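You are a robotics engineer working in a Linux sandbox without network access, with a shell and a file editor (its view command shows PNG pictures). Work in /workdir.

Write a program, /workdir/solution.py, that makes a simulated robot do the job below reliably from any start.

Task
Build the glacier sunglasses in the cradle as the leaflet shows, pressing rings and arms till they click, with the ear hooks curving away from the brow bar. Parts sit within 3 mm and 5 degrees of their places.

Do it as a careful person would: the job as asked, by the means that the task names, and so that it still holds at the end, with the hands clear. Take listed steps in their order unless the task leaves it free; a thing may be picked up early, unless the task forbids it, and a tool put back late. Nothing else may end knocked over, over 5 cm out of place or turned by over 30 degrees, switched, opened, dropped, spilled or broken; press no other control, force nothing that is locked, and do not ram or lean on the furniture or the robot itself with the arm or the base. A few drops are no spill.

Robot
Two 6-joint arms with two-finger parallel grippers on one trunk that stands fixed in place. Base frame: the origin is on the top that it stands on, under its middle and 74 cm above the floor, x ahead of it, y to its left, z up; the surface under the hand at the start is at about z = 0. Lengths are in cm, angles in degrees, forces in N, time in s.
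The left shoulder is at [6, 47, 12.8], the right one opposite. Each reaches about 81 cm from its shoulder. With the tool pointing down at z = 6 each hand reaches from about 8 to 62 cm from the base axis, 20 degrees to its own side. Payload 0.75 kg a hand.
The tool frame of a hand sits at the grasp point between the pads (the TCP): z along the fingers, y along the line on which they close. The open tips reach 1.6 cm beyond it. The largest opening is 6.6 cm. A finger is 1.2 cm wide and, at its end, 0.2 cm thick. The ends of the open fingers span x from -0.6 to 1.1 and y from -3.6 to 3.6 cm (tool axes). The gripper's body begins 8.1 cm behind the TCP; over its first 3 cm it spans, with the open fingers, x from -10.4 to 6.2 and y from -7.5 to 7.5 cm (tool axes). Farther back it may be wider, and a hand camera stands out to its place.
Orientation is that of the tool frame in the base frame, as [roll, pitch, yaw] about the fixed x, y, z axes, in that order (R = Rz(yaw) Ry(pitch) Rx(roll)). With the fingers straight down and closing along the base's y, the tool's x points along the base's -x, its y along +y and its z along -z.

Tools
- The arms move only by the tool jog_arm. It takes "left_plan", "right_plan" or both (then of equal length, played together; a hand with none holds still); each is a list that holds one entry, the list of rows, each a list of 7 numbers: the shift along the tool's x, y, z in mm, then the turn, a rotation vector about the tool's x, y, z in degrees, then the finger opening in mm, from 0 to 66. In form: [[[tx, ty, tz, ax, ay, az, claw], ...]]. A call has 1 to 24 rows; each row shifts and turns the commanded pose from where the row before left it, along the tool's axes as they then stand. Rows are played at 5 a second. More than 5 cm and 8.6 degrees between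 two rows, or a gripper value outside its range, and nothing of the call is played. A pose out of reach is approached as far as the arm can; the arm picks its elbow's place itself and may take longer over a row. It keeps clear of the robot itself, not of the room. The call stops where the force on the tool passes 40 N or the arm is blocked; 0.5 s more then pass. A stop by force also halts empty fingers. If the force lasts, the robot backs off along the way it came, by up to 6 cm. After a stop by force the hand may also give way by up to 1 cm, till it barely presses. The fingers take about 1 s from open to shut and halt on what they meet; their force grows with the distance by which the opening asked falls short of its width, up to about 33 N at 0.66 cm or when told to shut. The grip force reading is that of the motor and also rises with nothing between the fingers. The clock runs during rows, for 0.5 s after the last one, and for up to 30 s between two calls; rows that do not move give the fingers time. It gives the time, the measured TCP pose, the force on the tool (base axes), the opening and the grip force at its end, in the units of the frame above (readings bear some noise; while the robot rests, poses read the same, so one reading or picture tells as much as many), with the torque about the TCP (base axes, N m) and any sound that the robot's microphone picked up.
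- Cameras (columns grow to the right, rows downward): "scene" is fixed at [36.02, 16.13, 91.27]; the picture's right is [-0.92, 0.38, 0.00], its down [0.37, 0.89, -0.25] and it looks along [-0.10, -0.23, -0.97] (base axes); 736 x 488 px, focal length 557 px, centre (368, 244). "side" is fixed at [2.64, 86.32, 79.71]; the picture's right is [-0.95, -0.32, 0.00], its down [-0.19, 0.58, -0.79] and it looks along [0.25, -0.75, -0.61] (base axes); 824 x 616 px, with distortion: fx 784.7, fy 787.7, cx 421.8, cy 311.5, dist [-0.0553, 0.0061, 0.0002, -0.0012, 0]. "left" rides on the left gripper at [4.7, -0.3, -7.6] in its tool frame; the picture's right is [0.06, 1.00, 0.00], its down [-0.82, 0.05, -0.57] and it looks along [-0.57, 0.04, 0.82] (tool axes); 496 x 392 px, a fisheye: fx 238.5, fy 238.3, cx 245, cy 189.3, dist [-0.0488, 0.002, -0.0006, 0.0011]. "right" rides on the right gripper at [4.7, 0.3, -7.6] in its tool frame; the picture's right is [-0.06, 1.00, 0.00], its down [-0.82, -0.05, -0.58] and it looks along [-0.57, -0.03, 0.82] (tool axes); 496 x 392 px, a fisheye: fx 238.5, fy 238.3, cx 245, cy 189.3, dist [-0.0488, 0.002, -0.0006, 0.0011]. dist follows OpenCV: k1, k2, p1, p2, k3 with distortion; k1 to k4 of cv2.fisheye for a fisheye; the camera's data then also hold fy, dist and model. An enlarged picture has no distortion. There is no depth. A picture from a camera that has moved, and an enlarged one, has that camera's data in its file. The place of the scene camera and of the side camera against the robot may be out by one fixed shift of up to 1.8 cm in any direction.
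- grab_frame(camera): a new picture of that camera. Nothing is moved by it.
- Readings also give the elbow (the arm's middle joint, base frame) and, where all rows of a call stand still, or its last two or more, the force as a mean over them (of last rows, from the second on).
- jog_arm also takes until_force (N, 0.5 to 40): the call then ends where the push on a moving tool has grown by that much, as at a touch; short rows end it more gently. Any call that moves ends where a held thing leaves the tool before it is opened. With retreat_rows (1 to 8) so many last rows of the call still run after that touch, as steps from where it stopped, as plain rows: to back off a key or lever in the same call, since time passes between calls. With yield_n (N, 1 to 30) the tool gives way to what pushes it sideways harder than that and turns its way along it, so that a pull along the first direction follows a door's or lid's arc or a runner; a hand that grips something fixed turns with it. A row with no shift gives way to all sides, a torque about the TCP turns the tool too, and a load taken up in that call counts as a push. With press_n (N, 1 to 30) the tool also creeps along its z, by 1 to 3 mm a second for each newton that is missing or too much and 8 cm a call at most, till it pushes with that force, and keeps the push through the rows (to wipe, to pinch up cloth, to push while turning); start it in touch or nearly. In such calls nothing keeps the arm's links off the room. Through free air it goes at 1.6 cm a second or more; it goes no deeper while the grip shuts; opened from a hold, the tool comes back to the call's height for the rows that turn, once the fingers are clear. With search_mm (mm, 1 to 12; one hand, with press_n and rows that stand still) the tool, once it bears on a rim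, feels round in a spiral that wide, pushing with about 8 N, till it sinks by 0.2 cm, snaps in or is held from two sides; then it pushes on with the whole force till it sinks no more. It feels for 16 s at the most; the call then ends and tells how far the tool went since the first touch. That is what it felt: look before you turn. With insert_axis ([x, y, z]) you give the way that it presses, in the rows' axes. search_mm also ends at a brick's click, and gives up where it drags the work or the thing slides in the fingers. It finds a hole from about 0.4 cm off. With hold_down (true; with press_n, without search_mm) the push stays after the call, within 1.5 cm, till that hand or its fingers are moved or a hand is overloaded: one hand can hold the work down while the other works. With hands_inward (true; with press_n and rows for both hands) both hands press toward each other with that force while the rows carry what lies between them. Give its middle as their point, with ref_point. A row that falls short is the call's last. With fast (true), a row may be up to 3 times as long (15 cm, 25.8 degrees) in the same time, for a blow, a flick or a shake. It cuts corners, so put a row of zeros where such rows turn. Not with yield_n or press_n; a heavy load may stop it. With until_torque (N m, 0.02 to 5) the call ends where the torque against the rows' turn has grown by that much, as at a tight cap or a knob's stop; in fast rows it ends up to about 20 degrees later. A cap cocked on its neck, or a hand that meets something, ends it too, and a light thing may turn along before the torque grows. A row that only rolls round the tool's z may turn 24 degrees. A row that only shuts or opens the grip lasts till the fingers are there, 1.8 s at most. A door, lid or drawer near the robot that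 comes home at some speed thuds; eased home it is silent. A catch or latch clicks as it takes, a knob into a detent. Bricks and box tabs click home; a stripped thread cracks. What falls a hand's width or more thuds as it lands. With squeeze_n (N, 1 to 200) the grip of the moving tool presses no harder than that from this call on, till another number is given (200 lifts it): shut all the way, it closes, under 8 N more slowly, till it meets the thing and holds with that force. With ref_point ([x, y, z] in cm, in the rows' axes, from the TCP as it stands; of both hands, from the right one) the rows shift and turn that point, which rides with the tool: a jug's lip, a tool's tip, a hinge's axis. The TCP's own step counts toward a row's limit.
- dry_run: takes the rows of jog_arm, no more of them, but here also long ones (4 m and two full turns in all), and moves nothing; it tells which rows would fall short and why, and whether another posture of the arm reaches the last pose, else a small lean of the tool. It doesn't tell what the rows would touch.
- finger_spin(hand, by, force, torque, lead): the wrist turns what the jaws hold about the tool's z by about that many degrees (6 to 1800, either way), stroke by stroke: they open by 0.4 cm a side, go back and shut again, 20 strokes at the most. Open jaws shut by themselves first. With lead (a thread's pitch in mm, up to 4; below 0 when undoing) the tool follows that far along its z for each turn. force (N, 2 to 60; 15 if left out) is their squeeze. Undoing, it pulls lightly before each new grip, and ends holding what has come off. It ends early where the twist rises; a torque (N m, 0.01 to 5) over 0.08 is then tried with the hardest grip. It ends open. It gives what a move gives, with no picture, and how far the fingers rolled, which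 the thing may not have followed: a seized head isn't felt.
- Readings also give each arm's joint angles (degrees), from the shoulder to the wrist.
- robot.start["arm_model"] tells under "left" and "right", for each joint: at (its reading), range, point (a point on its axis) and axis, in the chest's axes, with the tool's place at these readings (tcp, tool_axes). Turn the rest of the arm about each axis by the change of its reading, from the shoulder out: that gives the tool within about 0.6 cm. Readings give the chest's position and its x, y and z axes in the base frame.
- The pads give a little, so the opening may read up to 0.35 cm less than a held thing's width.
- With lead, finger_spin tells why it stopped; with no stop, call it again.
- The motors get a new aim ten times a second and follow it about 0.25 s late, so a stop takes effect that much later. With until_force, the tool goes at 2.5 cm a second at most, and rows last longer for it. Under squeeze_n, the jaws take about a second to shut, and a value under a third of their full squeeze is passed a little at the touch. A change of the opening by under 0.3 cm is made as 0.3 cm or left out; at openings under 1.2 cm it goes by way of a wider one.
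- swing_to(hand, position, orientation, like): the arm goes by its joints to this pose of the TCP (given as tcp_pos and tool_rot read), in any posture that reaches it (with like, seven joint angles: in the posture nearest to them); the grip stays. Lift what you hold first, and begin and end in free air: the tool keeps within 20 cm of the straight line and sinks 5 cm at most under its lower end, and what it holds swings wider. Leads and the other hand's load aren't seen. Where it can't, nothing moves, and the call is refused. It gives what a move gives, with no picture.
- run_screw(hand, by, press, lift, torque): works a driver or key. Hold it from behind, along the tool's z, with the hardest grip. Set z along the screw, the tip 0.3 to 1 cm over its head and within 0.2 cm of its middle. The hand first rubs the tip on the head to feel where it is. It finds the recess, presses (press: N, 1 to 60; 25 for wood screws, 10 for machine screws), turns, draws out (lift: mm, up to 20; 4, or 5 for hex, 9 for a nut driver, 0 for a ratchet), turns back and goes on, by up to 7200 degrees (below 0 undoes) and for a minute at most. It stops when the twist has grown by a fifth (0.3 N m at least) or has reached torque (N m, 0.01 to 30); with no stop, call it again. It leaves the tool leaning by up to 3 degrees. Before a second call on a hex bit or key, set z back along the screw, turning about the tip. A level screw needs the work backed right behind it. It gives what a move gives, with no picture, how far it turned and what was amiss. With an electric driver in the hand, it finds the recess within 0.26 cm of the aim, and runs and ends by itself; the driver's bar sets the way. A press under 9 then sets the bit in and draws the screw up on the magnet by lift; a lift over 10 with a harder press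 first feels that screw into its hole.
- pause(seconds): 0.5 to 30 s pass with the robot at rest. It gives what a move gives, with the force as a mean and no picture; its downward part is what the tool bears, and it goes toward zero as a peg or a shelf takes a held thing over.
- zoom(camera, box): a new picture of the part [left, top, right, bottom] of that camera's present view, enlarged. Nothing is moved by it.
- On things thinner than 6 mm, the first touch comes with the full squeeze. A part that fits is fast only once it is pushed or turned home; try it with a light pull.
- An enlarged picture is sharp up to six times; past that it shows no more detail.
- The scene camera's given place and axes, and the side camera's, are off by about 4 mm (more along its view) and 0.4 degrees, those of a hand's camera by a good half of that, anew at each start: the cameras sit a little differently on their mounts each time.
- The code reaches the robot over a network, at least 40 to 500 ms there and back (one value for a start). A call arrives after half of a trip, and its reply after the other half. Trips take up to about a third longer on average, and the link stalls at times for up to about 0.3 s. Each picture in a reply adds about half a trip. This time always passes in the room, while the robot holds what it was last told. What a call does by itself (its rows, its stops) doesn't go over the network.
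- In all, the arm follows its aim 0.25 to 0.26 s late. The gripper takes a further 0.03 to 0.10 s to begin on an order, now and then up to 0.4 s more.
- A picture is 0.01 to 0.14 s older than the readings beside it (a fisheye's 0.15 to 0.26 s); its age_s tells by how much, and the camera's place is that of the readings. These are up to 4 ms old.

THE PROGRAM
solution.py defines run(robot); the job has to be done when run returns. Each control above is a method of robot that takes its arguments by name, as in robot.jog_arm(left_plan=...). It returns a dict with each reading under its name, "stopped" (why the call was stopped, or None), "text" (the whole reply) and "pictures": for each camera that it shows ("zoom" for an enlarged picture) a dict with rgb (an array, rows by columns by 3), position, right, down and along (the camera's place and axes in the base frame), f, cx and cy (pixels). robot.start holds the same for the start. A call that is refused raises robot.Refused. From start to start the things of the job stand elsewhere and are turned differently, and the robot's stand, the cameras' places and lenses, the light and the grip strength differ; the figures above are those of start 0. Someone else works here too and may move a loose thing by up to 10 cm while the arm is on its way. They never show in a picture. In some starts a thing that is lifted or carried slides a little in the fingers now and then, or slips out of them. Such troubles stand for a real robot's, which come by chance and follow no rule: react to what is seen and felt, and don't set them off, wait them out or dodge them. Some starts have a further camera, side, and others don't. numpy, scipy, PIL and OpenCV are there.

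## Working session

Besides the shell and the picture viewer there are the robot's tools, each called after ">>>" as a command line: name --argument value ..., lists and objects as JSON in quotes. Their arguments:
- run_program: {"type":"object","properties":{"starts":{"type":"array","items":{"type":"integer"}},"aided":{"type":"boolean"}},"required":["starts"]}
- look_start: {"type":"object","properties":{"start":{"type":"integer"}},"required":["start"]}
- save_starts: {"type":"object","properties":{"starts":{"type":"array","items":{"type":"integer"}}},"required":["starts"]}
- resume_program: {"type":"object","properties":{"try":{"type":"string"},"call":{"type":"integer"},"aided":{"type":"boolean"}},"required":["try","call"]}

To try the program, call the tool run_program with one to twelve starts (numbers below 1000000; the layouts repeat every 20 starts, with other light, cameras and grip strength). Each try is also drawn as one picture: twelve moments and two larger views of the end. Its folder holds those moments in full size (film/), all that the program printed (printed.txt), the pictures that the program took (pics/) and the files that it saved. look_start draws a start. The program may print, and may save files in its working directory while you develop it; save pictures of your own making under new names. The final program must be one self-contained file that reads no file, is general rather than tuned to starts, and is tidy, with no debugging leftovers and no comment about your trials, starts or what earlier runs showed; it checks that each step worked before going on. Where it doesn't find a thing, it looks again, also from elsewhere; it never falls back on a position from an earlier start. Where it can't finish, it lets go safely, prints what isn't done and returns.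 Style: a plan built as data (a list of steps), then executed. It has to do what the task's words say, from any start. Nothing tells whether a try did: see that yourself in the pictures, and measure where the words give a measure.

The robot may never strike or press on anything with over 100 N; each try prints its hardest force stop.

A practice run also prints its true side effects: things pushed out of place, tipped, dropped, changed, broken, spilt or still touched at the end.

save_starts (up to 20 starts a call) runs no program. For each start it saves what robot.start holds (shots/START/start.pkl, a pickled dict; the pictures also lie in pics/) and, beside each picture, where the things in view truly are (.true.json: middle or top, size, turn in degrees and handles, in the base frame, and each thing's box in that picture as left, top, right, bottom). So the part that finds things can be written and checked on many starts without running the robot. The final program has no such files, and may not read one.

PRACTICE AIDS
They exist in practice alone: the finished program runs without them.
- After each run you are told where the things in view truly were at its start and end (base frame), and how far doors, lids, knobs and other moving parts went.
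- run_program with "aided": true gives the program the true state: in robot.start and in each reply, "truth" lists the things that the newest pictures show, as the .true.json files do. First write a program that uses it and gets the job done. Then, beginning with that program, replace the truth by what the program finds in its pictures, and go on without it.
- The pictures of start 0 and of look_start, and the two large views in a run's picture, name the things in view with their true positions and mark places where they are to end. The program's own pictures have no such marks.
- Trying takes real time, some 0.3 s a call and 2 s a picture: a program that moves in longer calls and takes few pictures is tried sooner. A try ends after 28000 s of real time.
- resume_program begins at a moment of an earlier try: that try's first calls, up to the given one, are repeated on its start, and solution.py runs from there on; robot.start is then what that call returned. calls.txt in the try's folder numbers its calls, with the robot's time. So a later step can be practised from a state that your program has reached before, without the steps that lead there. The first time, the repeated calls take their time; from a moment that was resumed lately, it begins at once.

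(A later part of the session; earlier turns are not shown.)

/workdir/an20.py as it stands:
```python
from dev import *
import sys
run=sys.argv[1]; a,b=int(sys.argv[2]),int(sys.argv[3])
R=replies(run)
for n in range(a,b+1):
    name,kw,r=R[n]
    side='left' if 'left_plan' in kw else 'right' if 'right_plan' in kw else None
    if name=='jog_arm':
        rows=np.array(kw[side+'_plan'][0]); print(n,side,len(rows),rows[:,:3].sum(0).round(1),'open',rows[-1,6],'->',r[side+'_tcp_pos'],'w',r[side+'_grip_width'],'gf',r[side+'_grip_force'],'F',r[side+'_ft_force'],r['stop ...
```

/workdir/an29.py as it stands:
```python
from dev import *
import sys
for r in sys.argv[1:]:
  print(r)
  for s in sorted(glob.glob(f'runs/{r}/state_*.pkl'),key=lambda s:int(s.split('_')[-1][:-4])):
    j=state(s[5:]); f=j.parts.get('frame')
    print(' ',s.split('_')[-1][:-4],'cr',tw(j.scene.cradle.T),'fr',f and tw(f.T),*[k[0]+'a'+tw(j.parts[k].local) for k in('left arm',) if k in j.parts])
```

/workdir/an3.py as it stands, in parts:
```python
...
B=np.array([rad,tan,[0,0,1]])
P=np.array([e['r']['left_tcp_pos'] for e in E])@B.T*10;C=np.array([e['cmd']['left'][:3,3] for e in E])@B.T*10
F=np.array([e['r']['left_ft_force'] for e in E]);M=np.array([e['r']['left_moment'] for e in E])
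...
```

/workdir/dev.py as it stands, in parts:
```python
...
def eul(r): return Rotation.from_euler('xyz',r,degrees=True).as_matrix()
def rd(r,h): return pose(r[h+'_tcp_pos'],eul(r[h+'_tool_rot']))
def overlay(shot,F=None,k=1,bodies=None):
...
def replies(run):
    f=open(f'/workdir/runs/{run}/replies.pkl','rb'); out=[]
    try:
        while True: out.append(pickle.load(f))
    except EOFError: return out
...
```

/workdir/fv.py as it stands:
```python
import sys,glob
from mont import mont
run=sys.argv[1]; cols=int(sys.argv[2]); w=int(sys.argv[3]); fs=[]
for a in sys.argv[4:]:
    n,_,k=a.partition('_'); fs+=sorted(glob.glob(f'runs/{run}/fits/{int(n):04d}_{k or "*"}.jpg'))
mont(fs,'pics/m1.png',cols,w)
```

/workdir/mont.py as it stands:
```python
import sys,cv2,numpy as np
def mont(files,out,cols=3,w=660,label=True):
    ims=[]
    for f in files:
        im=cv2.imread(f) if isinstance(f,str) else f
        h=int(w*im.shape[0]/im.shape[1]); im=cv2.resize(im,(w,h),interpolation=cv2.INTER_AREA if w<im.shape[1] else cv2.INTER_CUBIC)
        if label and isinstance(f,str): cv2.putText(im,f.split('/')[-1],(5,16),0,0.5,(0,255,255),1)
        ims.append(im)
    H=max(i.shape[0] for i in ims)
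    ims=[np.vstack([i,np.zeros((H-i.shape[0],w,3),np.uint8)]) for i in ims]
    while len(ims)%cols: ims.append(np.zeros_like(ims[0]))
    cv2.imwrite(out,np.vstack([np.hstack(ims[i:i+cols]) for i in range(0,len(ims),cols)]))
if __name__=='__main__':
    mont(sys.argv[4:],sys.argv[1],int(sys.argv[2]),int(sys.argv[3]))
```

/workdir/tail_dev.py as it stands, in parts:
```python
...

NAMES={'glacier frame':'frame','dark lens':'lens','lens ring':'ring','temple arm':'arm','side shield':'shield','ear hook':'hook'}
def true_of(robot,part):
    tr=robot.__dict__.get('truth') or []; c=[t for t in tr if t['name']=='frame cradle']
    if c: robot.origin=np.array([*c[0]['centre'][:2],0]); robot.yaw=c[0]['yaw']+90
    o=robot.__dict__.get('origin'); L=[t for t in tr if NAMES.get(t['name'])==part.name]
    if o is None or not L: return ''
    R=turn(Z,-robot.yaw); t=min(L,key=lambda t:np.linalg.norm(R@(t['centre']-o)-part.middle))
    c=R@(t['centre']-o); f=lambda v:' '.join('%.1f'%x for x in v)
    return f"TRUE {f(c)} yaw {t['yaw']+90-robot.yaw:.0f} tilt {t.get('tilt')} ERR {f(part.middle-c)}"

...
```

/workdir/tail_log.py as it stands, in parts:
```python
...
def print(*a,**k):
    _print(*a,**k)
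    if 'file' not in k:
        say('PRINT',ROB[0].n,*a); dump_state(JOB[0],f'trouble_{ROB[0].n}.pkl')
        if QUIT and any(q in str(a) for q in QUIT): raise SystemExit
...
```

```bash
cd /workdir && grep -v "cand\|look@\|=advance" runs/018_start22/dev.txt | awk '/#### left lens/{p=1} /#### left ring/{exit} p' | cut -c1-135 | awk '!/=behold/ || (++n%3==0)' | head -120
```

```text
#### left lens @172 t=312
 =first_leg@172 lens 0.5 left w4.5/0 goal
 =first_leg@172 lens 1.4 left w4.5/0 goal
 =first_leg@172 lens 0.5 left w4.5/0 goal
grip@174 lens [-2.01 12.48 1.79 | 0.2 -0.8 0.0]
 =grip@189 [-0.06 -0.02 0.05 | -0.1 -0.2 -0.1] F5 w4.44 c0
 =behold@199 lens [0.02 -0.00 -0.04 | 0.4 1.4 -0.0] TRUE -2.0 12.6 4.7 yaw 0 tilt 0 ERR 0.1 -0.1 0.0
 =behold@227 lens [0.03 -0.00 -0.06 | 0.3 1.7 -0.1] TRUE 0.5 3.7 3.9 yaw -3 tilt 15 ERR 0.0 -0.1 0.1
PRINT 227 left lens: the frame is not where it was
set_aside@228 left
 =ease [-11.84 5.31 0.49 | -16.4 2.8 -3.9] F3 w4.44 c0
let_go@239 left F3 w4.44 c0
search@247 frame missed 3
examine@247 frame [ 0.05 -0.04  3.22]
 =examine@263 False [-1.38 0.32 2.52 | -10.2 -5.1 -171.0] TRUE 3.7 -8.2 3.2 yaw 1 tilt 0 ERR -5.0 8.6 -0.1
examine@274 frame [ 3.65 -8.22  3.46]
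 =examine@290 True [3.67 -8.21 2.71 | -0.1 -1.2 0.3] TRUE 3.7 -8.2 3.2 yaw 1 tilt 0 ERR -0.0 -0.0 0.1
#### frame @290 t=541
 =first_leg@290 frame 1.3 right w5.5/0 goal
grip@290 frame [3.67 -8.21 2.71 | -0.1 -1.2 0.3]
 =grip@305 [0.01 -0.03 0.13 | -0.3 0.3 0.1] F3 w5.39 c0
 =behold@313 frame [-0.00 -0.01 -0.10 | 0.4 -1.3 -0.4] TRUE 3.7 -8.1 4.9 yaw 1 tilt 1 ERR -0.0 -0.1 0.1
 =behold@337 frame [-0.02 -0.02 -0.09 | 0.2 -0.6 -0.4] TRUE 0.1 0.0 3.9 yaw 0 tilt 1 ERR -0.1 -0.0 0.1
 =line_up@337 2 [0.00 -0.04 0.81 | -0.7 0.1 -0.2]
 =ease [0.06 0.05 2.64 | -0.6 0.3 -0.2] F4 w5.39 c0
let_go@342 right F4 w5.39 c0
 =gauge@357 frame [-0.06 0.02 2.65 | 0.1 -0.7 -0.5] TRUE 0.0 0.1 3.2 yaw 0 tilt 0 ERR -0.0 -0.1 0.1
DONE frame [-0.06 0.02 2.65 | 0.1 -0.7 -0.5] TRUE 0.0 0.1 3.2 yaw 0 tilt 0 ERR -0.0 -0.1 0.1
search@357 lens missed 0
examine@357 lens [-11.9    5.28   0.56]
 =examine@375 True [-12.06 5.13 0.11 | 1.6 2.6 146.2] TRUE -12.0 5.2 0.1 yaw -4 tilt 0 ERR -0.1 -0.1 0.1
#### left lens @375 t=702
 =first_leg@375 lens 3.1 left nipw4.5/0 goal
grip@375 lens [-12.06 5.13 0.11 | 1.6 2.6 146.2]
 =behold@386 lens [-12.07 5.15 0.10 | 1.4 1.3 145.9] TRUE -12.0 5.2 0.1 yaw -4 tilt 0 ERR -0.1 -0.0 0.1
 =grip@395 [0.06 0.00 0.12 | 0.1 -0.1 0.0] F3 w4.48 c0
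 =behold@415 lens [-0.07 -0.02 -0.09 | -0.1 0.2 0.0] TRUE 0.0 3.7 5.3 yaw -10 tilt 3 ERR 0.0 -0.1 0.1
 =line_up@427 2 [0.02 0.04 0.97 | -0.8 0.7 0.0]
 =ease [-0.01 3.58 3.71 | -2.1 -0.8 139.2] F4 w4.48 c0
let_go@429 left F4 w4.48 c0
 =gauge@443 lens [-0.01 3.53 0.21 | -1.9 -0.6 140.0] TRUE 0.0 3.6 2.9 yaw -11 tilt 0 ERR 0.0 -0.0 0.1
DONE left lens [-0.01 3.53 0.21 | -1.9 -0.6 140.0] TRUE 0.0 3.6 2.9 yaw -11 tilt 0 ERR 0.0 -0.0 0.1
#### right lens @443 t=825
pull_out@443 
grip@445 lens [-0.43 8.95 2.81 | -3.0 -3.9 -62.4]
 =behold@450 lens [-0.52 8.93 0.22 | -1.2 -2.8 -61.0] TRUE -0.4 9.0 2.9 yaw -53 tilt 2 ERR -0.1 -0.0 0.1
 =grip@461 [-0.10 0.00 0.08 | 0.2 -0.2 -0.2] F5 w4.44 c0
grip@461 frame [-0.01 0.02 2.68 | -0.1 -0.1 -0.4]
 =behold@473 frame [0.17 -0.26 2.95 | -1.4 0.5 2.1] TRUE 0.2 -0.4 3.6 yaw 3 tilt 3 ERR 0.0 0.1 -0.0
 =grip@479 [-0.08 0.03 0.07 | -0.1 -0.1 -0.0] F2 w5.42 c0
let_go@492 right F1 w1.29 c0
PRINT 494 right lens: the lens slipped out of the left hand
search@530 frame missed 0
examine@530 frame [-2.29  0.91  3.71]
 =examine@546 True [-1.21 1.59 2.97 | 1.2 -5.3 -30.7] TRUE -1.3 1.6 3.5 yaw -30 tilt 5 ERR 0.0 -0.0 0.1
#### frame @546 t=1004
 =first_leg@546 frame 1.3 right w5.5/0 goal
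grip@548 frame [-1.21 1.59 2.97 | 1.2 -5.3 -30.7]
 =behold@553 frame [-1.27 1.58 2.95 | 1.5 -5.2 -30.5] TRUE -1.3 1.6 3.5 yaw -30 tilt 5 ERR -0.0 -0.0 0.0
 =grip@566 [0.04 -0.02 0.21 | 0.1 -0.0 -0.1] F4 w5.39 c0
 =behold@579 frame [-0.05 -0.01 -0.17 | -0.1 -0.7 -0.4] TRUE 0.0 0.2 7.0 yaw 1 tilt 0 ERR -0.0 -0.0 0.1
 =line_up@600 2 [-0.02 0.04 0.94 | -0.5 0.1 -0.1]
 =ease [-0.01 -0.02 2.71 | -0.4 0.2 -0.3] F2 w5.39 c0
let_go@607 right F2 w5.39 c0
 =behold@621 frame [-0.06 0.04 2.65 | 0.1 -0.6 -1.2] TRUE -0.1 0.0 3.2 yaw -1 tilt 0 ERR 0.0 0.0 0.1
 =gauge@621 frame [-0.06 0.04 2.65 | 0.0 -0.6 -1.2] TRUE -0.1 0.0 3.2 yaw -1 tilt 0 ERR 0.0 -0.0 0.1
DONE frame [-0.06 0.04 2.65 | 0.0 -0.6 -1.2] TRUE -0.1 0.0 3.2 yaw -1 tilt 0 ERR 0.0 -0.0 0.1
search@621 lens missed 0
examine@621 lens [-0.81  8.77  4.08]
 =examine@637 True [-0.68 8.73 2.81 | -1.0 0.0 -94.5] TRUE -0.7 8.7 2.8 yaw -39 tilt 2 ERR 0.0 0.0 0.1
#### right lens @637 t=1187
pull_out@637 
PRINT 637 right lens: the hands can not take the wedged lens and the frame together
search@638 lens missed 0
examine@638 lens [-0.68  8.73  2.91]
 =examine@654 True [-0.66 8.71 2.82 | -0.8 0.0 -94.2] TRUE -0.7 8.7 2.8 yaw -39 tilt 2 ERR 0.0 0.0 0.1
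#### right lens @654 t=1221
pull_out@654 
PRINT 654 right lens: the hands can not take the wedged lens and the frame together
search@655 lens missed 0
examine@655 lens [-0.66  8.71  2.92]
 =examine@670 True [-0.69 8.70 2.80 | 1.9 -3.3 -92.5] TRUE -0.7 8.7 2.8 yaw -39 tilt 2 ERR 0.0 0.0 0.1
#### right lens @670 t=1253
pull_out@670 
grip@670 lens [-0.69 8.70 2.80 | 1.9 -3.3 -92.5]
 =grip@690 [-0.17 -0.08 0.06 | 0.3 -0.1 -0.0] F5 w4.41 c0
grip@690 frame [-0.03 -0.09 2.69 | -0.2 -0.0 -1.3]
 =behold@695 frame [0.09 -0.02 2.82 | -1.3 -0.6 0.8] TRUE 0.0 0.1 3.4 yaw 1 tilt 2 ERR 0.1 -0.1 0.1
 =grip@712 [0.04 0.01 0.04 | -0.1 0.1 0.2] F2 w5.39 c0
 =behold@724 frame [-0.15 -0.00 -0.04 | -0.7 -0.0 -0.1] TRUE 0.0 0.1 3.4 yaw 1 tilt 2 ERR 0.1 -0.1 0.1
 =behold@742 frame [-0.15 0.00 -0.04 | -0.8 0.3 -0.2] TRUE 0.0 0.1 3.4 yaw 1 tilt 2 ERR -0.0 -0.0 0.1
 =behold@760 frame [-0.15 -0.01 -0.04 | -0.7 1.2 -0.1] TRUE -0.1 0.0 3.4 yaw 0 tilt 1 ERR -0.5 0.4 0.1
 =behold@778 frame [-0.02 -0.00 -0.03 | -1.1 3.1 -3.0] TRUE 0.0 0.0 3.5 yaw 2 tilt 3 ERR -0.9 0.6 0.1
let_go@791 right F3 w5.39 c0
PRINT 793 right lens: the lens slipped out of the left hand
search@800 frame missed 0
examine@800 frame [-0.83  0.54  3.22]
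 =examine@816 True [-1.25 0.26 3.09 | 0.4 6.4 9.0] TRUE -0.3 -0.3 3.6 yaw 6 tilt 7 ERR -0.9 0.5 0.1
#### frame @816 t=1473
 =first_leg@816 frame 1.5 left w5.5/0 goal
grip@816 frame [-1.25 0.26 3.09 | 0.4 6.4 9.0]
 =behold@821 frame [-0.41 -0.29 3.10 | 0.0 6.7 5.3] TRUE -0.3 -0.3 3.6 yaw 6 tilt 7 ERR -0.8 0.5 0.1
 =grip@834 [0.00 0.03 0.11 | -0.0 -0.1 0.1] F4 w5.39 c0
 =behold@846 frame [-0.01 -0.01 -0.10 | 0.3 0.6 -0.5] TRUE 0.1 0.2 5.4 yaw 1 tilt 2 ERR -0.8 0.6 0.3
 =line_up@867 2 [0.01 0.03 0.85 | 0.1 0.0 0.0]
 =ease [-0.78 0.59 2.69 | 0.2 -0.1 3.5] F4 w5.39 c0
let_go@874 left F4 w5.39 c0
 =behold@888 frame [-0.02 0.00 2.65 | -0.0 0.3 -0.2] TRUE 0.0 0.0 3.2 yaw 0 tilt 0 ERR -0.8 0.6 0.1
 =gauge@888 frame [-0.02 -0.00 2.65 | -0.0 0.2 -0.2] TRUE 0.0 0.0 3.2 yaw 0 tilt 0 ERR -0.8 0.6 0.1
DONE frame [-0.02 -0.00 2.65 | -0.0 0.2 -0.2] TRUE 0.0 0.0 3.2 yaw 0 tilt 0 ERR -0.8 0.6 0.1
search@888 lens missed 0
examine@888 lens [-1.03  4.18  2.99]
 =examine@906 False [-3.82 4.72 4.80 | 14.5 -15.6 -167.2] TRUE -6.9 5.0 0.6 yaw -46 tilt 167 ERR 3.0 -0.3 4.3
examine@913 lens [-7.87  5.37  0.44]
 =examine@930 True [-7.96 5.13 0.55 | 11.2 -8.9 -100.5] TRUE -6.9 5.0 0.6 yaw -46 tilt 167 ERR -1.1 0.1 0.0
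#### left lens @930 t=1687
 =first_leg@930 lens 1.6 left w4.5/12 goal
grip@930 lens [-7.96 5.13 0.55 | 11.2 -8.9 -100.5]
 =grip@946 [-0.02 0.09 0.05 | -0.4 -0.0 -0.0] F5 w4.44 c0
 =behold@957 lens [-0.00 -0.01 -0.03 | 0.2 0.1 -0.3] TRUE -6.7 4.7 3.6 yaw -46 tilt 167 ERR -1.1 0.2 0.0
```

```bash
cd /workdir && python fv.py 018_start22 3 496 450_1 473_1 637_1 724_2 724_3 760_3; grep -v "cand\|look@\|=advance" runs/018_start21/dev.txt | awk '/pull_out/{p=1} /DONE .* lens/{if(p){print;exit}} p' | cut -c1-135
```

```text
pull_out@448 
grip@450 lens [-0.86 9.36 2.80 | -0.9 -1.5 -61.1]
 =behold@455 lens [-0.78 9.36 0.14 | -0.6 0.6 -61.3] TRUE -0.8 9.4 2.9 yaw -56 tilt 1 ERR -0.0 -0.1 0.0
 =behold@462 lens [-0.79 9.35 0.17 | -0.2 0.8 -61.8] TRUE -0.8 9.4 2.9 yaw -56 tilt 1 ERR -0.0 -0.1 0.0
 =grip@472 [-0.27 -0.07 -0.01 | 0.4 -0.4 0.1] F4 w4.42 c0
grip@472 frame [-0.02 -0.04 2.64 | 0.1 -0.1 0.2]
 =behold@477 frame [0.00 -0.05 2.70 | -0.1 -0.5 -0.1] TRUE 0.0 -0.1 3.2 yaw 0 tilt 1 ERR -0.0 -0.1 0.1
 =behold@482 frame [0.01 -0.06 2.72 | -0.0 -0.5 -0.1] TRUE 0.0 -0.1 3.2 yaw 0 tilt 1 ERR -0.0 -0.1 0.1
 =grip@489 [-0.02 -0.02 0.17 | 0.1 0.0 0.0] F2 w5.41 c0
 =behold@495 frame [0.02 -0.00 -0.15 | -0.1 -0.5 0.2] TRUE 0.0 -0.1 3.2 yaw -1 tilt 1 ERR -0.1 -0.1 0.1
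 =behold@501 frame [0.02 0.00 -0.15 | -0.0 -0.5 0.2] TRUE -0.1 0.0 3.2 yaw 0 tilt 1 ERR -0.1 -0.1 0.1
 =behold@507 frame [0.02 0.00 -0.15 | 0.0 -0.4 0.2] TRUE -0.1 -0.1 3.3 yaw 0 tilt 0 ERR -0.1 0.0 0.0
 =behold@513 frame [0.01 0.00 -0.15 | 0.0 -0.3 0.2] TRUE -0.1 -0.1 3.3 yaw 0 tilt 0 ERR -0.2 0.1 0.0
 =behold@519 frame [0.02 0.00 -0.15 | 0.1 0.2 0.2] TRUE -0.1 -0.1 3.3 yaw 1 tilt 1 ERR -0.2 0.1 0.1
 =behold@525 frame [0.02 0.00 -0.15 | -0.0 0.3 0.2] TRUE -0.1 0.0 3.3 yaw 1 tilt 1 ERR -0.3 0.1 0.1
 =behold@531 frame [0.02 0.00 -0.15 | 0.1 0.8 0.1] TRUE 0.1 -0.1 3.4 yaw -1 tilt 1 ERR -0.5 0.2 0.1
 =behold@537 frame [0.02 -0.00 -0.16 | -0.0 0.5 0.2] TRUE 0.1 -0.2 3.3 yaw -1 tilt 1 ERR -0.4 0.2 0.1
let_go@537 right F3 w5.41 c0
 =pull_out@546 
 =first_leg@546 lens 0.6 left w4.4/24 goal
 =behold@553 lens [0.14 0.01 0.13 | -1.8 -0.7 0.9] TRUE -0.1 -3.5 6.8 yaw -56 tilt 4 ERR -0.3 0.1 0.0
 =behold@563 lens [0.13 0.00 0.14 | -2.0 -0.6 1.2] TRUE 0.0 -3.6 4.9 yaw -55 tilt 1 ERR -0.2 0.1 0.0
 =behold@572 lens [0.08 -0.01 0.17 | -2.1 0.2 0.9] TRUE 0.0 -3.6 3.8 yaw -55 tilt 1 ERR -0.2 0.1 0.0
 =line_up@572 2 [0.03 0.02 0.90 | -0.6 1.0 0.2]
 =ease [-0.19 -3.50 3.60 | 0.5 1.4 -58.9] F4 w4.42 c0
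let_go@573 left F4 w4.42 c0
 =behold@586 lens [-0.01 -3.58 0.17 | -0.6 -0.2 -59.7] TRUE 0.0 -3.6 2.9 yaw -55 tilt 0 ERR -0.3 0.1 0.0
 =gauge@586 lens [-0.01 -3.58 0.17 | -0.6 -0.2 -59.7] TRUE 0.0 -3.6 2.9 yaw -55 tilt 0 ERR -0.3 0.1 0.0
DONE right lens [-0.01 -3.58 0.17 | -0.6 -0.2 -59.7] TRUE 0.0 -3.6 2.9 yaw -55 tilt 0 ERR -0.3 0.1 0.0
```

View /workdir/pics/m1.png

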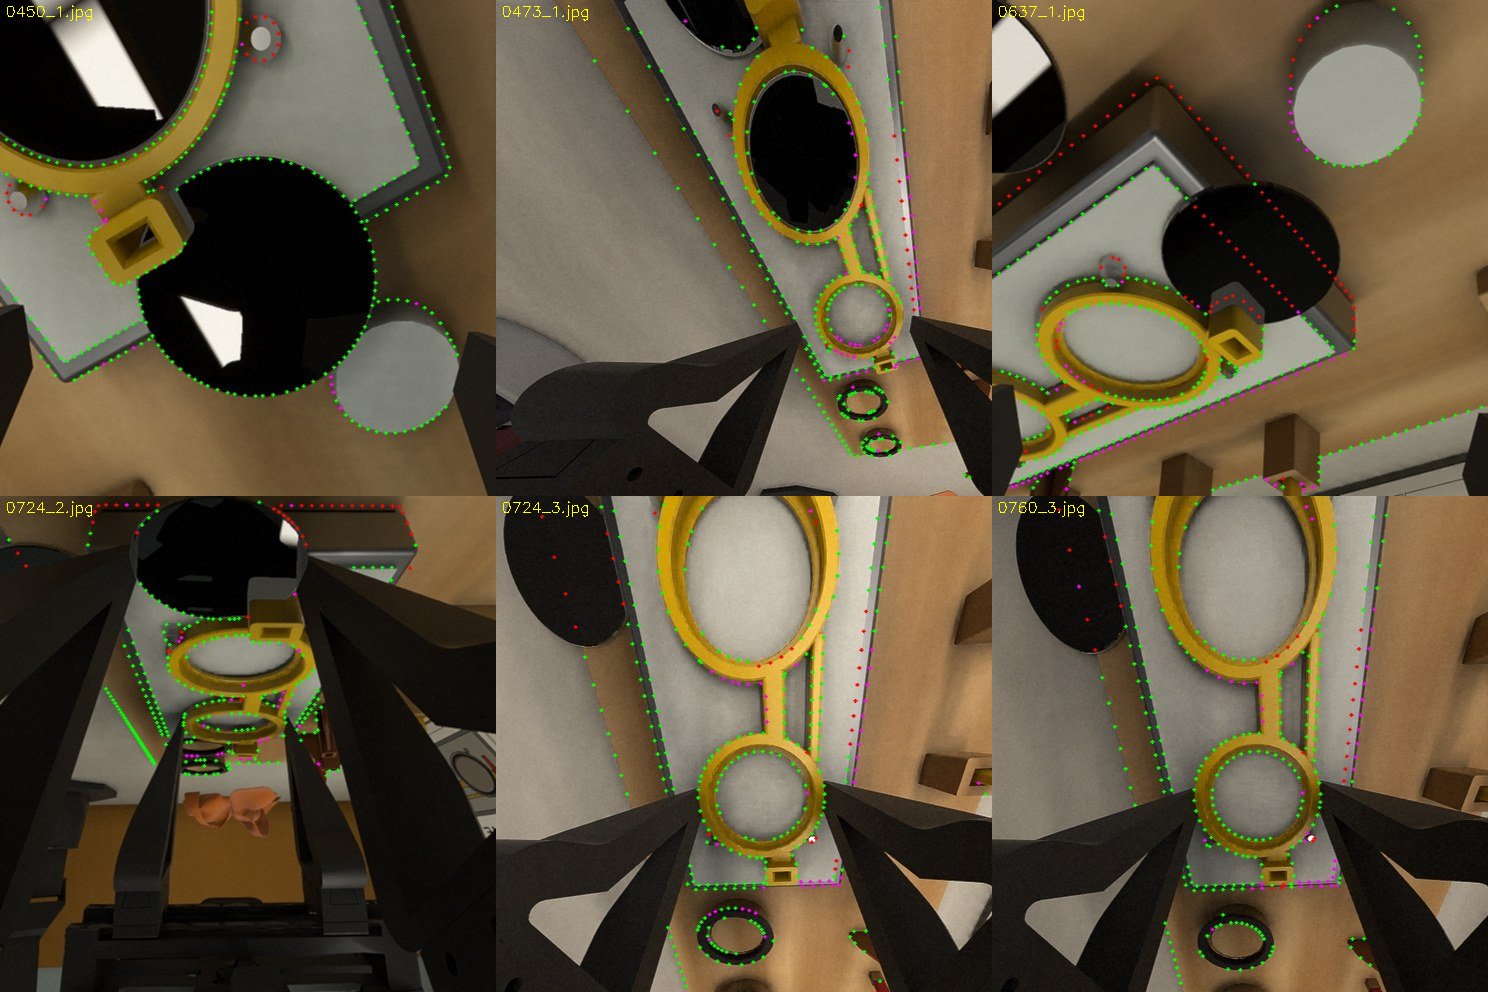

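```bash
cd /workdir && python an20.py 018_start22 458 492 | grep left | cut -c1-140; echo; python an20.py 018_start22 713 792 | grep left | cut -c1-140;  echo; python an20.py 018_start21 490 538 | grep left | cut -c1-140
```

```text
458 left 18 [-0.5  0.6  1.9] open 57.0 -> [32.89, 9.93, 4.76] w 5.67 gf 0.1 F [0.8, -1.8, 4.3]  []
459 left 3 [ 0.  -0.1  2.4] open 57.0 -> [32.85, 9.94, 4.53] w 5.67 gf 0.0 F [1.1, 0.6, 4.1]  []
460 left 2 [0. 0. 0.] open 0.0 -> [32.92, 9.99, 4.4] w 4.48 gf 27.9 F [-1.2, 1.7, 5.0]  []
480 left 4 [-1.6  2.6 -0.9] open 0.0 -> [33.0, 9.98, 4.4] w 4.44 gf 28.7 F [8.0, -9.9, 2.9]  []
486 left 4 [-1.6  2.6 -0.9] open 0.0 -> [32.63, 10.2, 4.28] w 4.44 gf 28.7 F [5.8, -7.8, 0.7]  []
492 left 4 [-1.6  2.6 -0.9] open 0.0 -> [32.3, 10.36, 6.28] w 1.29 gf 19.6 F [-3.9, 5.8, 9.7] stopped in row 4 (right hand): the held thing 

713 left 4 [ 1.8 -2.  -1.7] open 0.0 -> [32.34, 9.0, 4.29] w 4.41 gf 27.3 F [7.2, -8.5, 4.3]  []
719 left 4 [ 1.8 -2.  -1.7] open 0.0 -> [32.27, 9.05, 4.27] w 4.41 gf 28.5 F [9.5, -12.0, 1.3]  []
725 left 4 [ 1.8 -2.  -1.7] open 0.0 -> [32.01, 9.19, 4.3] w 4.41 gf 28.1 F [11.0, -12.7, -0.5]  []
731 left 4 [ 1.8 -2.  -1.7] open 0.0 -> [31.74, 9.38, 4.32] w 4.41 gf 27.6 F [10.1, -14.0, -3.3]  []
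737 left 4 [ 1.8 -2.  -1.7] open 0.0 -> [31.4, 9.58, 4.35] w 4.41 gf 27.7 F [11.2, -15.0, -3.3]  []
743 left 4 [ 1.8 -2.  -1.7] open 0.0 -> [31.16, 9.75, 4.41] w 4.41 gf 27.7 F [11.7, -15.6, -4.4]  []
749 left 4 [ 1.8 -2.  -1.7] open 0.0 -> [30.88, 9.92, 4.49] w 4.41 gf 27.5 F [11.8, -17.4, -3.9]  []
755 left 4 [ 1.8 -2.  -1.7] open 0.0 -> [30.65, 10.09, 4.57] w 4.41 gf 28.1 F [11.6, -17.6, -4.0]  []
761 left 4 [ 1.8 -2.  -1.7] open 0.0 -> [30.42, 10.23, 4.69] w 4.41 gf 27.8 F [11.5, -18.3, -4.2]  []
767 left 4 [ 1.8 -2.  -1.7] open 0.0 -> [30.2, 10.42, 4.85] w 4.41 gf 28.0 F [11.5, -19.6, -5.1]  []
773 left 4 [ 1.8 -2.  -1.7] open 0.0 -> [30.0, 10.84, 5.06] w 4.44 gf 28.1 F [9.5, -13.6, -0.4]  []
779 left 4 [ 1.8 -2.  -1.7] open 0.0 -> [29.84, 11.14, 5.04] w 4.41 gf 27.8 F [7.8, -11.5, -2.3]  []
785 left 4 [ 1.8 -2.  -1.7] open 0.0 -> [29.67, 11.36, 5.13] w 4.41 gf 28.1 F [7.9, -10.5, -3.6]  []
791 left 4 [ 1.8 -2.  -1.7] open 0.0 -> [29.84, 12.71, 4.64] w 0.0 gf 21.8 F [-1.7, 0.7, 0.0] stopped in row 4 (left hand): the held thing l

490 left 4 [ 1.9  1.7 -1.9] open 0.0 -> [32.04, 13.82, 4.48] w 4.42 gf 33.2 F [5.2, -10.1, 1.7]  []
496 left 4 [ 1.9  1.7 -1.9] open 0.0 -> [31.8, 13.92, 4.47] w 4.42 gf 32.8 F [9.6, -13.7, -2.1]  []
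502 left 4 [ 1.9  1.7 -1.9] open 0.0 -> [31.52, 14.11, 4.53] w 4.42 gf 33.0 F [8.2, -16.3, -4.2]  []
508 left 4 [ 1.9  1.7 -1.9] open 0.0 -> [31.34, 14.25, 4.55] w 4.42 gf 33.1 F [8.7, -16.5, -4.2]  []
514 left 4 [ 1.9  1.7 -1.9] open 0.0 -> [31.16, 14.37, 4.67] w 4.42 gf 32.7 F [9.4, -16.7, -4.6]  []
520 left 4 [ 1.9  1.7 -1.9] open 0.0 -> [30.95, 14.48, 4.7] w 4.42 gf 33.1 F [9.3, -17.5, -4.7]  []
526 left 4 [ 1.9  1.7 -1.9] open 0.0 -> [30.7, 14.69, 4.91] w 4.42 gf 32.6 F [8.6, -18.0, -3.9]  []
532 left 4 [ 1.9  1.6 -1.9] open 0.0 -> [30.68, 15.79, 4.62] w 4.42 gf 32.9 F [5.2, -8.4, -4.3]  []
```

```bash
cd /workdir && python fv.py 018_start22 4 400 724_2 760_2 772_2 778_2 784_2 790_2 485_2 491_2; grep "look@7[6789]" runs/018_start22/dev.txt | cut -c1-200
```

```text
  look@76 t=122 1.2s r[0.04 -0.02 0.01 | -0.1 -0.1 -0.0] bo65/65 cr51/105 ri30/33 ri23/23 ho15/15 ho12/12 fr9/19
  look@760 t=1400 2.4s l[-0.03 0.02 0.02 | 0.0 -0.0 -0.0] r[0.00 -0.02 -0.00 | 0.0 -0.0 0.0] bo175/191 cr203/349 ri70/83 ri37/39 ho15/16 sh17/18 fr342/411 le27/54 ho12/12
  look@766 t=1407 2.2s l[0.01 0.02 0.00 | 0.0 -0.0 -0.0] r[-0.02 0.02 -0.01 | 0.0 0.0 0.0] bo177/196 cr216/355 ri71/86 ri32/37 ho14/15 sh15/17 fr336/403 le24/57 ho13/13
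  look@772 t=1413 2.1s l[-0.04 -0.01 0.01 | -0.0 0.0 -0.0] r[-0.03 0.04 -0.01 | 0.0 -0.0 -0.0] bo172/191 cr219/349 ri95/111 ri32/38 ho13/14 sh16/17 fr344/410 le15/53 ho11/11
  look@778 t=1420 2.0s l[0.02 0.00 0.00 | 0.0 0.1 0.0] r[-0.05 0.02 0.00 | -0.0 0.0 0.1] bo188/201 cr203/355 ri77/93 ri31/33 sh15/16 fr348/414 le46/57 ho10/10 ho12/12
  look@784 t=1426 1.5s l[0.01 0.02 -0.01 | -0.0 -0.0 -0.1] r[0.03 -0.04 0.01 | 0.1 -0.1 -0.1] bo191/206 cr204/350 ri82/98 ri33/38 sh12/13 fr352/420 le49/56 ho10/11 ho10/10
  look@790 t=1432 2.2s l[0.02 -0.02 0.00 | 0.1 -0.1 0.3] r[0.00 -0.04 0.01 | -0.0 0.0 -0.1] bo200/214 cr178/321 ri73/90 ri56/63 fr299/368 le10/61 ho11/11 ho11/12
```

View /workdir/pics/m1.png

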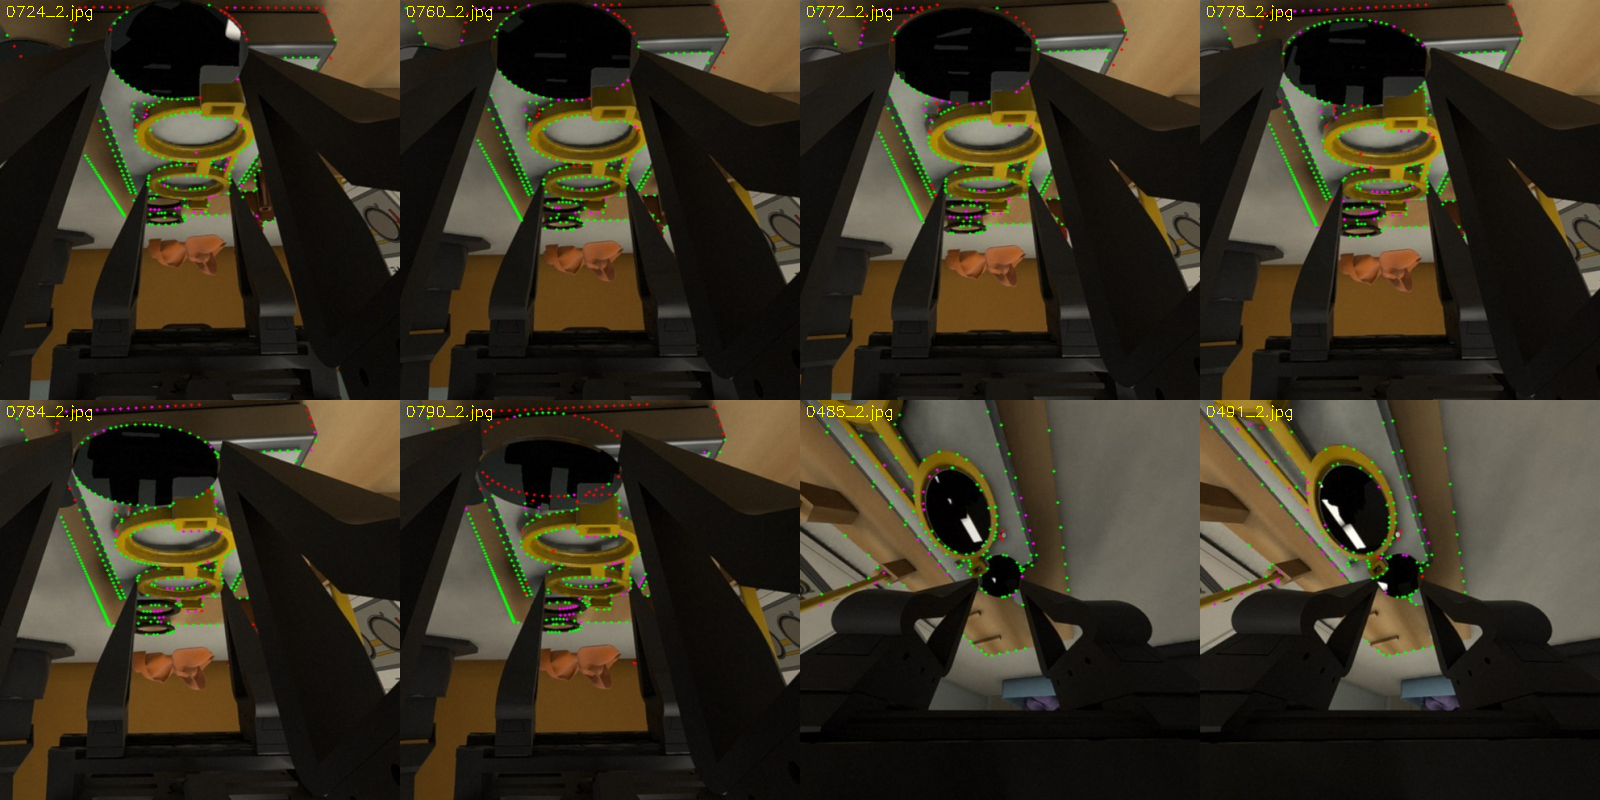

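```bash
cd /workdir && for x in "33 ring is not" "20 shield is not" "22 shield is not" "21 lens is not" "27 lens does" "37 lens does" "38 lens does"; do set -- $x; echo "== $x"; grep -v "cand\|look@\|=advance\|search\|^examine\|let_go\|=behold" runs/018_start$1/dev.txt | grep -B3 -A1 "PRINT.*$2 $3" | tail -5 | cut -c1-130; done; cat > an30.py <<'E'
import glob,re,sys,numpy as np,collections
S=collections.defaultdict(list)
for f in glob.glob(f'runs/{sys.argv[1]}_*/dev.txt'):
    L=open(f).read().split('\n')
    for i,l in enumerate(L):
        if l.startswith(' =line_up'):
            k=L[i-1].split()[1][:2]; m=[(int(a),int(b)) for a,b in re.findall(k+r'(\d+)/(\d+)',L[i-2])]
            a,b=max(m,key=lambda x:x[1]) if m else (0,1); S[k].append(round(a/b,2))
for k,v in S.items(): print(k,sorted(v)[:14],np.median(v))
E
python an30.py 018
```

```text
== 33 ring is not
 =line_up@393 2 [-0.02 -0.04 0.70 | 0.5 -0.3 0.2]
 =ease [0.13 3.97 3.23 | 1.2 -0.9 0.4] F2 w5.21 c0
 =gauge@416 ring [0.12 3.82 0.61 | 2.5 -1.0 -0.0] TRUE 0.0 3.8 3.5 yaw 0 tilt 2 ERR 0.1 0.0 0.0
PRINT 416 left ring: the ring is not in its place
 =examine@433 True [0.06 3.81 3.25 | 2.3 -0.4 -87.7] TRUE 0.0 3.8 3.5 yaw 0 tilt 2 ERR 0.1 0.0 -0.0
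== 20 shield is not
 =line_up@812 2 [0.03 0.00 11.17 | 0.3 -0.0 -0.1]
 =ease [0.73 7.40 3.95 | 0.1 1.3 1.6] F6 w0.86 c4
 =gauge@872 shield [-0.23 0.03 0.85 | 0.0 1.4 0.4] TRUE 0.9 7.2 5.3 yaw 180 tilt 0 ERR -0.1 0.2 0.1
PRINT 872 left shield: the shield is not in its place
 =examine@893 True [0.98 7.37 3.95 | 0.1 -0.3 0.2] TRUE 0.9 7.2 5.3 yaw 180 tilt 0 ERR 0.1 0.2 0.1
== 22 shield is not
 =line_up@1817 2 [0.01 -0.04 10.98 | -0.1 0.1 -0.2]
 =ease [-0.90 7.72 3.87 | -0.1 1.7 8.7] F5 w0.88 c4
 =gauge@1875 shield [-0.25 -0.01 0.85 | -0.2 4.8 -0.1] TRUE 0.8 7.1 5.3 yaw 2 tilt 0 ERR -1.7 0.6 0.1
PRINT 1875 left shield: the shield is not in its place
 =examine@1897 True [-0.68 7.73 3.84 | -0.0 -0.4 8.7] TRUE 0.8 7.1 5.3 yaw 2 tilt 0 ERR -1.5 0.7 0.0
== 21 lens is not
 =first_leg@169 lens 0.5 left w4.5/0 goal
grip@171 lens [-2.02 12.49 1.82 | 0.3 -1.0 -0.0]
 =grip@186 [0.06 -0.01 0.08 | 0.2 -0.1 0.1] F5 w4.45 c0
PRINT 200 left lens: the lens is not where it was
set_aside@201 left
== 27 lens does
 =grip@286 [0.04 -0.01 0.09 | -0.1 0.2 0.1] F2 w4.46 c0
 =line_up@314 2 [0.04 0.02 0.95 | 0.3 -0.2 0.3]
 =ease [0.06 -3.70 3.65 | 0.4 -0.3 -0.6] F4 w4.46 c0
PRINT 315 right lens: the lens does not go straight down
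#### right lens @322 t=632
== 37 lens does
 =grip@193 [-0.01 -0.09 0.16 | 0.4 -0.0 -0.0] F1 w4.45 c0
 =line_up@254 2 [-0.02 0.06 0.90 | -0.5 0.4 0.3]
 =ease [0.03 3.69 3.73 | -0.3 0.2 0.3] F4 w4.45 c0
PRINT 255 left lens: the lens does not go straight down
#### left lens @261 t=494
== 38 lens does
 =grip@389 [-0.02 -0.01 0.08 | 0.1 -0.0 0.2] F6 w4.44 c0
 =line_up@461 2 [0.05 0.04 0.92 | -1.3 0.3 -0.1]
 =ease [0.09 3.66 3.60 | -1.4 -0.7 -1.8] F0 w4.44 c0
PRINT 462 left lens: the lens does not go straight down
#### left lens @467 t=953
fr [0.79, 0.82, 0.83, 0.83, 0.84, 0.84, 0.85, 0.85, 0.85, 0.86, 0.87, 0.87, 0.88, 0.88] 0.86
le [0.66, 0.69, 0.69, 0.69, 0.7, 0.71, 0.72, 0.72, 0.73, 0.73, 0.73, 0.74, 0.75, 0.75] 0.755
ri [0.72, 0.72, 0.73, 0.73, 0.73, 0.74, 0.75, 0.76, 0.76, 0.76, 0.77, 0.77, 0.77, 0.78] 0.78
ar [0.64, 0.68, 0.71, 0.76, 0.77, 0.77, 0.78, 0.79, 0.79, 0.79, 0.79, 0.79, 0.79, 0.8] 0.79
sh [0.58, 0.63, 0.71, 0.79, 0.8, 0.81, 0.82, 0.83, 0.84, 0.84, 0.85, 0.85, 0.86, 0.86] 0.86
ho [0.7, 0.7, 0.72, 0.73, 0.74, 0.75, 0.76, 0.77, 0.78, 0.8, 0.82, 0.83, 0.84, 0.84] 0.825
```

```bash
cd /workdir && grep -v "cand" runs/018_start21/dev.txt | grep -B7 "PRINT 200" | cut -c1-170; python fv.py 018_start21 4 400 194 200; python - <<'E'
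import glob,re,numpy as np,collections
S=collections.defaultdict(list)
for f in glob.glob('runs/018_*/dev.txt'):
    for l in open(f):
        if l.startswith('grip@'): k=l.split()[1]
        if l.startswith(' =grip'): S[k].append([float(x) for x in re.findall(r'-?\d+\.\d+',l)[:3]])
for k,v in S.items(): print(k,len(v),np.mean(v,0).round(2),np.std(v,0).round(2),np.min(v,0)[2],np.max(v,0)[2])
E
```

```text
 =advance@184 -1.0 0.09 True F4 w5.66 c0
 =grip@186 [0.06 -0.01 0.08 | 0.2 -0.1 0.1] F5 w4.45 c0
 =advance@189 1.0 1.00 True F-6 w4.45 c0
 =advance@192 1.0 1.50 True F-6 w4.45 c0
  look@195 t=329 1.0s l[0.03 0.04 0.01 | -0.0 -0.1 -0.0] bo57/61 cr74/109 le66/72 le51/52 ri15/15 ri13/17 ar9/10 fr48/86
 =behold@195 lens [0.04 -0.01 -0.11 | -0.2 1.7 -0.0] TRUE -2.0 12.6 4.5 yaw 0 tilt 0 ERR -0.1 0.1 0.1
  look@200 t=334 1.7s l[0.08 -0.04 -0.03 | -0.1 0.2 -0.1] bo59/60 cr121/254 le40/86 le0/36 ri14/20 ri18/18 ho10/10 ho10/10 fr2/158 sh10/10
PRINT 200 left lens: the lens is not where it was
frame 23 [ 0.01 -0.    0.09] [0.07 0.03 0.07] -0.05 0.23
lens 29 [-0.06 -0.01  0.08] [0.09 0.04 0.07] -0.01 0.31
ring 25 [-0.04 -0.    0.11] [0.07 0.03 0.08] 0.01 0.29
arm 24 [-0.02 -0.    0.09] [0.07 0.   0.08] -0.04 0.28
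shield 32 [-0.01 -0.    0.16] [0.11 0.02 0.12] -0.08 0.42
hook 22 [-0.06 -0.    0.09] [0.07 0.01 0.06] -0.03 0.2
```

View /workdir/pics/m1.png

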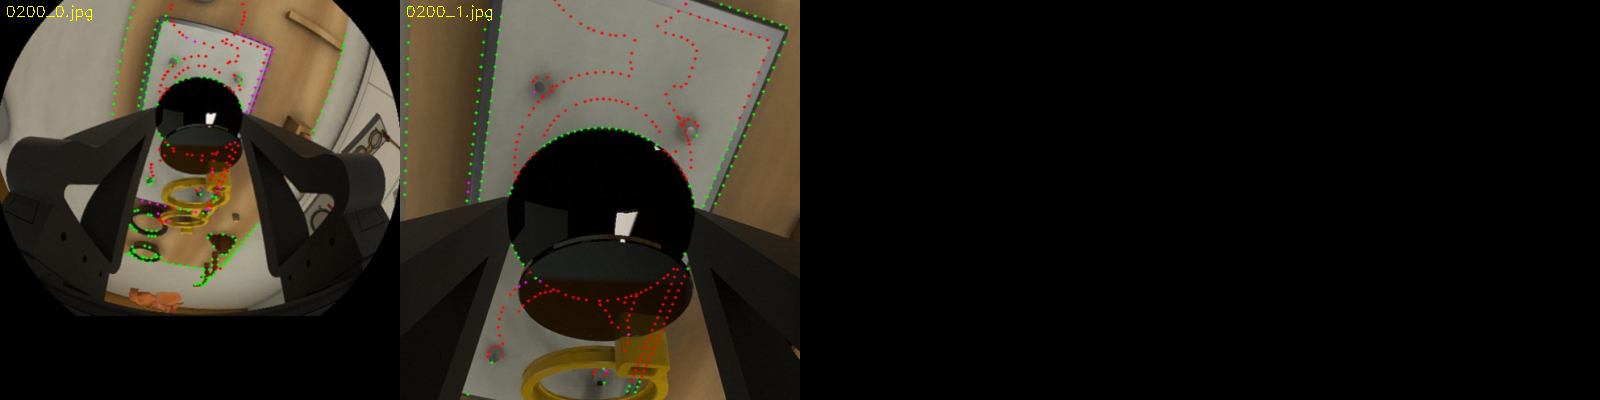

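```bash
cd /workdir && grep "search@.*missed [1-9]" runs/01[58]_*/dev.txt | cut -c1-80 | head -20; grep -h "left the tool" runs/01[458]_*/dev.txt | head; grep "slipped" runs/01[458]_*/dev.txt | cut -c1-120; cat > an31.py <<'E'
from dev import *
import sys
for r in sys.argv[1:]:
    R=replies(r); prev={}; out=[]
    for n in range(1,len(R)):
        rep=R[n][2]; tr=rep.get('truth')
        if not tr: continue
        tips=[np.array(rep[s+'_tcp_pos']) for s in('left','right')] if 'left_tcp_pos' in rep else None
        for name in('glacier frame','frame cradle','small parts board','glacier sunglasses leaflet'):
            c=[t for t in tr if t['name']==name]
            if c:
                c=np.array(c[0]['centre'])
                if name in prev and np.linalg.norm(c-prev[name])>2 and abs(c[2]-prev[name][2])<.7 and c[2]<3.6+10*(name!='glacier frame'): out.append((n,name,prev[name],c))
                prev[name]=c
    print(r,out)
E
python an31.py $(cd runs; ls -d 018_* 015_*) | cut -c1-250; python an29.py 018_start38 | head -3; grep "look@" runs/018_start38/dev.txt | head -22 | grep -o "look@[0-9]*\|cr[0-9/]*" | tr '\n' ' '
```

```text
runs/015_start0/dev.txt:search@543 arm missed 2
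runs/015_start1/dev.txt:search@213 lens missed 1
runs/015_start1/dev.txt:search@329 frame missed 4
runs/015_start1/dev.txt:search@440 lens missed 1
runs/015_start1/dev.txt:search@569 frame missed 4
runs/015_start1/dev.txt:search@722 lens missed 7
runs/015_start1/dev.txt:search@832 frame missed 4
runs/015_start1/dev.txt:search@985 lens missed 5
runs/015_start1/dev.txt:search@1101 frame missed 3
runs/015_start1/dev.txt:search@1228 lens missed 6
runs/015_start1/dev.txt:search@1331 frame missed 2
runs/015_start1/dev.txt:search@1445 lens missed 5
runs/015_start1/dev.txt:search@1560 frame missed 3
runs/015_start1/dev.txt:search@1691 lens missed 6
runs/015_start18/dev.txt:search@246 arm missed 3
runs/015_start2/dev.txt:search@169 lens missed 3
runs/015_start2/dev.txt:search@281 frame missed 3
runs/015_start2/dev.txt:search@401 lens missed 2
runs/015_start2/dev.txt:search@730 frame missed 3
runs/015_start2/dev.txt:search@838 lens missed 4
runs/014_start10/dev.txt:PRINT 130 frame: the frame slipped out of the left hand
runs/015_start11/dev.txt:PRINT 134 frame: the frame slipped out of the left hand
runs/018_start22/dev.txt:PRINT 494 right lens: the lens slipped out of the left hand
runs/018_start22/dev.txt:PRINT 793 right lens: the lens slipped out of the left hand
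015_start0 []
015_start1 []
015_start11 []
015_start13 []
015_start18 []
015_start2 []
015_start4 []
015_start5 []
015_start6 []
015_start9 []
018_start20 []
018_start21 []
018_start22 []
018_start23 []
018_start26 []
018_start27 []
018_start28 []
018_start31 []
018_start33 []
018_start37 [(1514, 'glacier frame', array([30. ,  3.4,  3.4]), array([32. ,  2.6,  3.4]))]
018_start38 []
018_start39 []
018_start38
  99 cr [-0.18 -0.50 0.00 | 0.1 0.2 0.1] fr None
  184 cr [-0.01 -0.04 0.00 | 0.1 -0.1 -0.1] fr [0.06 -0.45 2.97 | -2.0 -2.6 0.4]
look@4 cr47/122 look@6 cr27/71 look@8 cr29/50 look@19 look@30 look@37 cr60/129 look@43 cr40/60 look@46 cr57/99 look@50 cr23/35 look@53 cr72/100 look@60 cr59/130 look@66 cr41/77 look@69 cr65/140 look@73 cr39/79 look@76 cr122/187 look@83 cr53/127 look@89 look@92 look@96 cr5/23 look@99 cr5/24 look@106 look@112 
```

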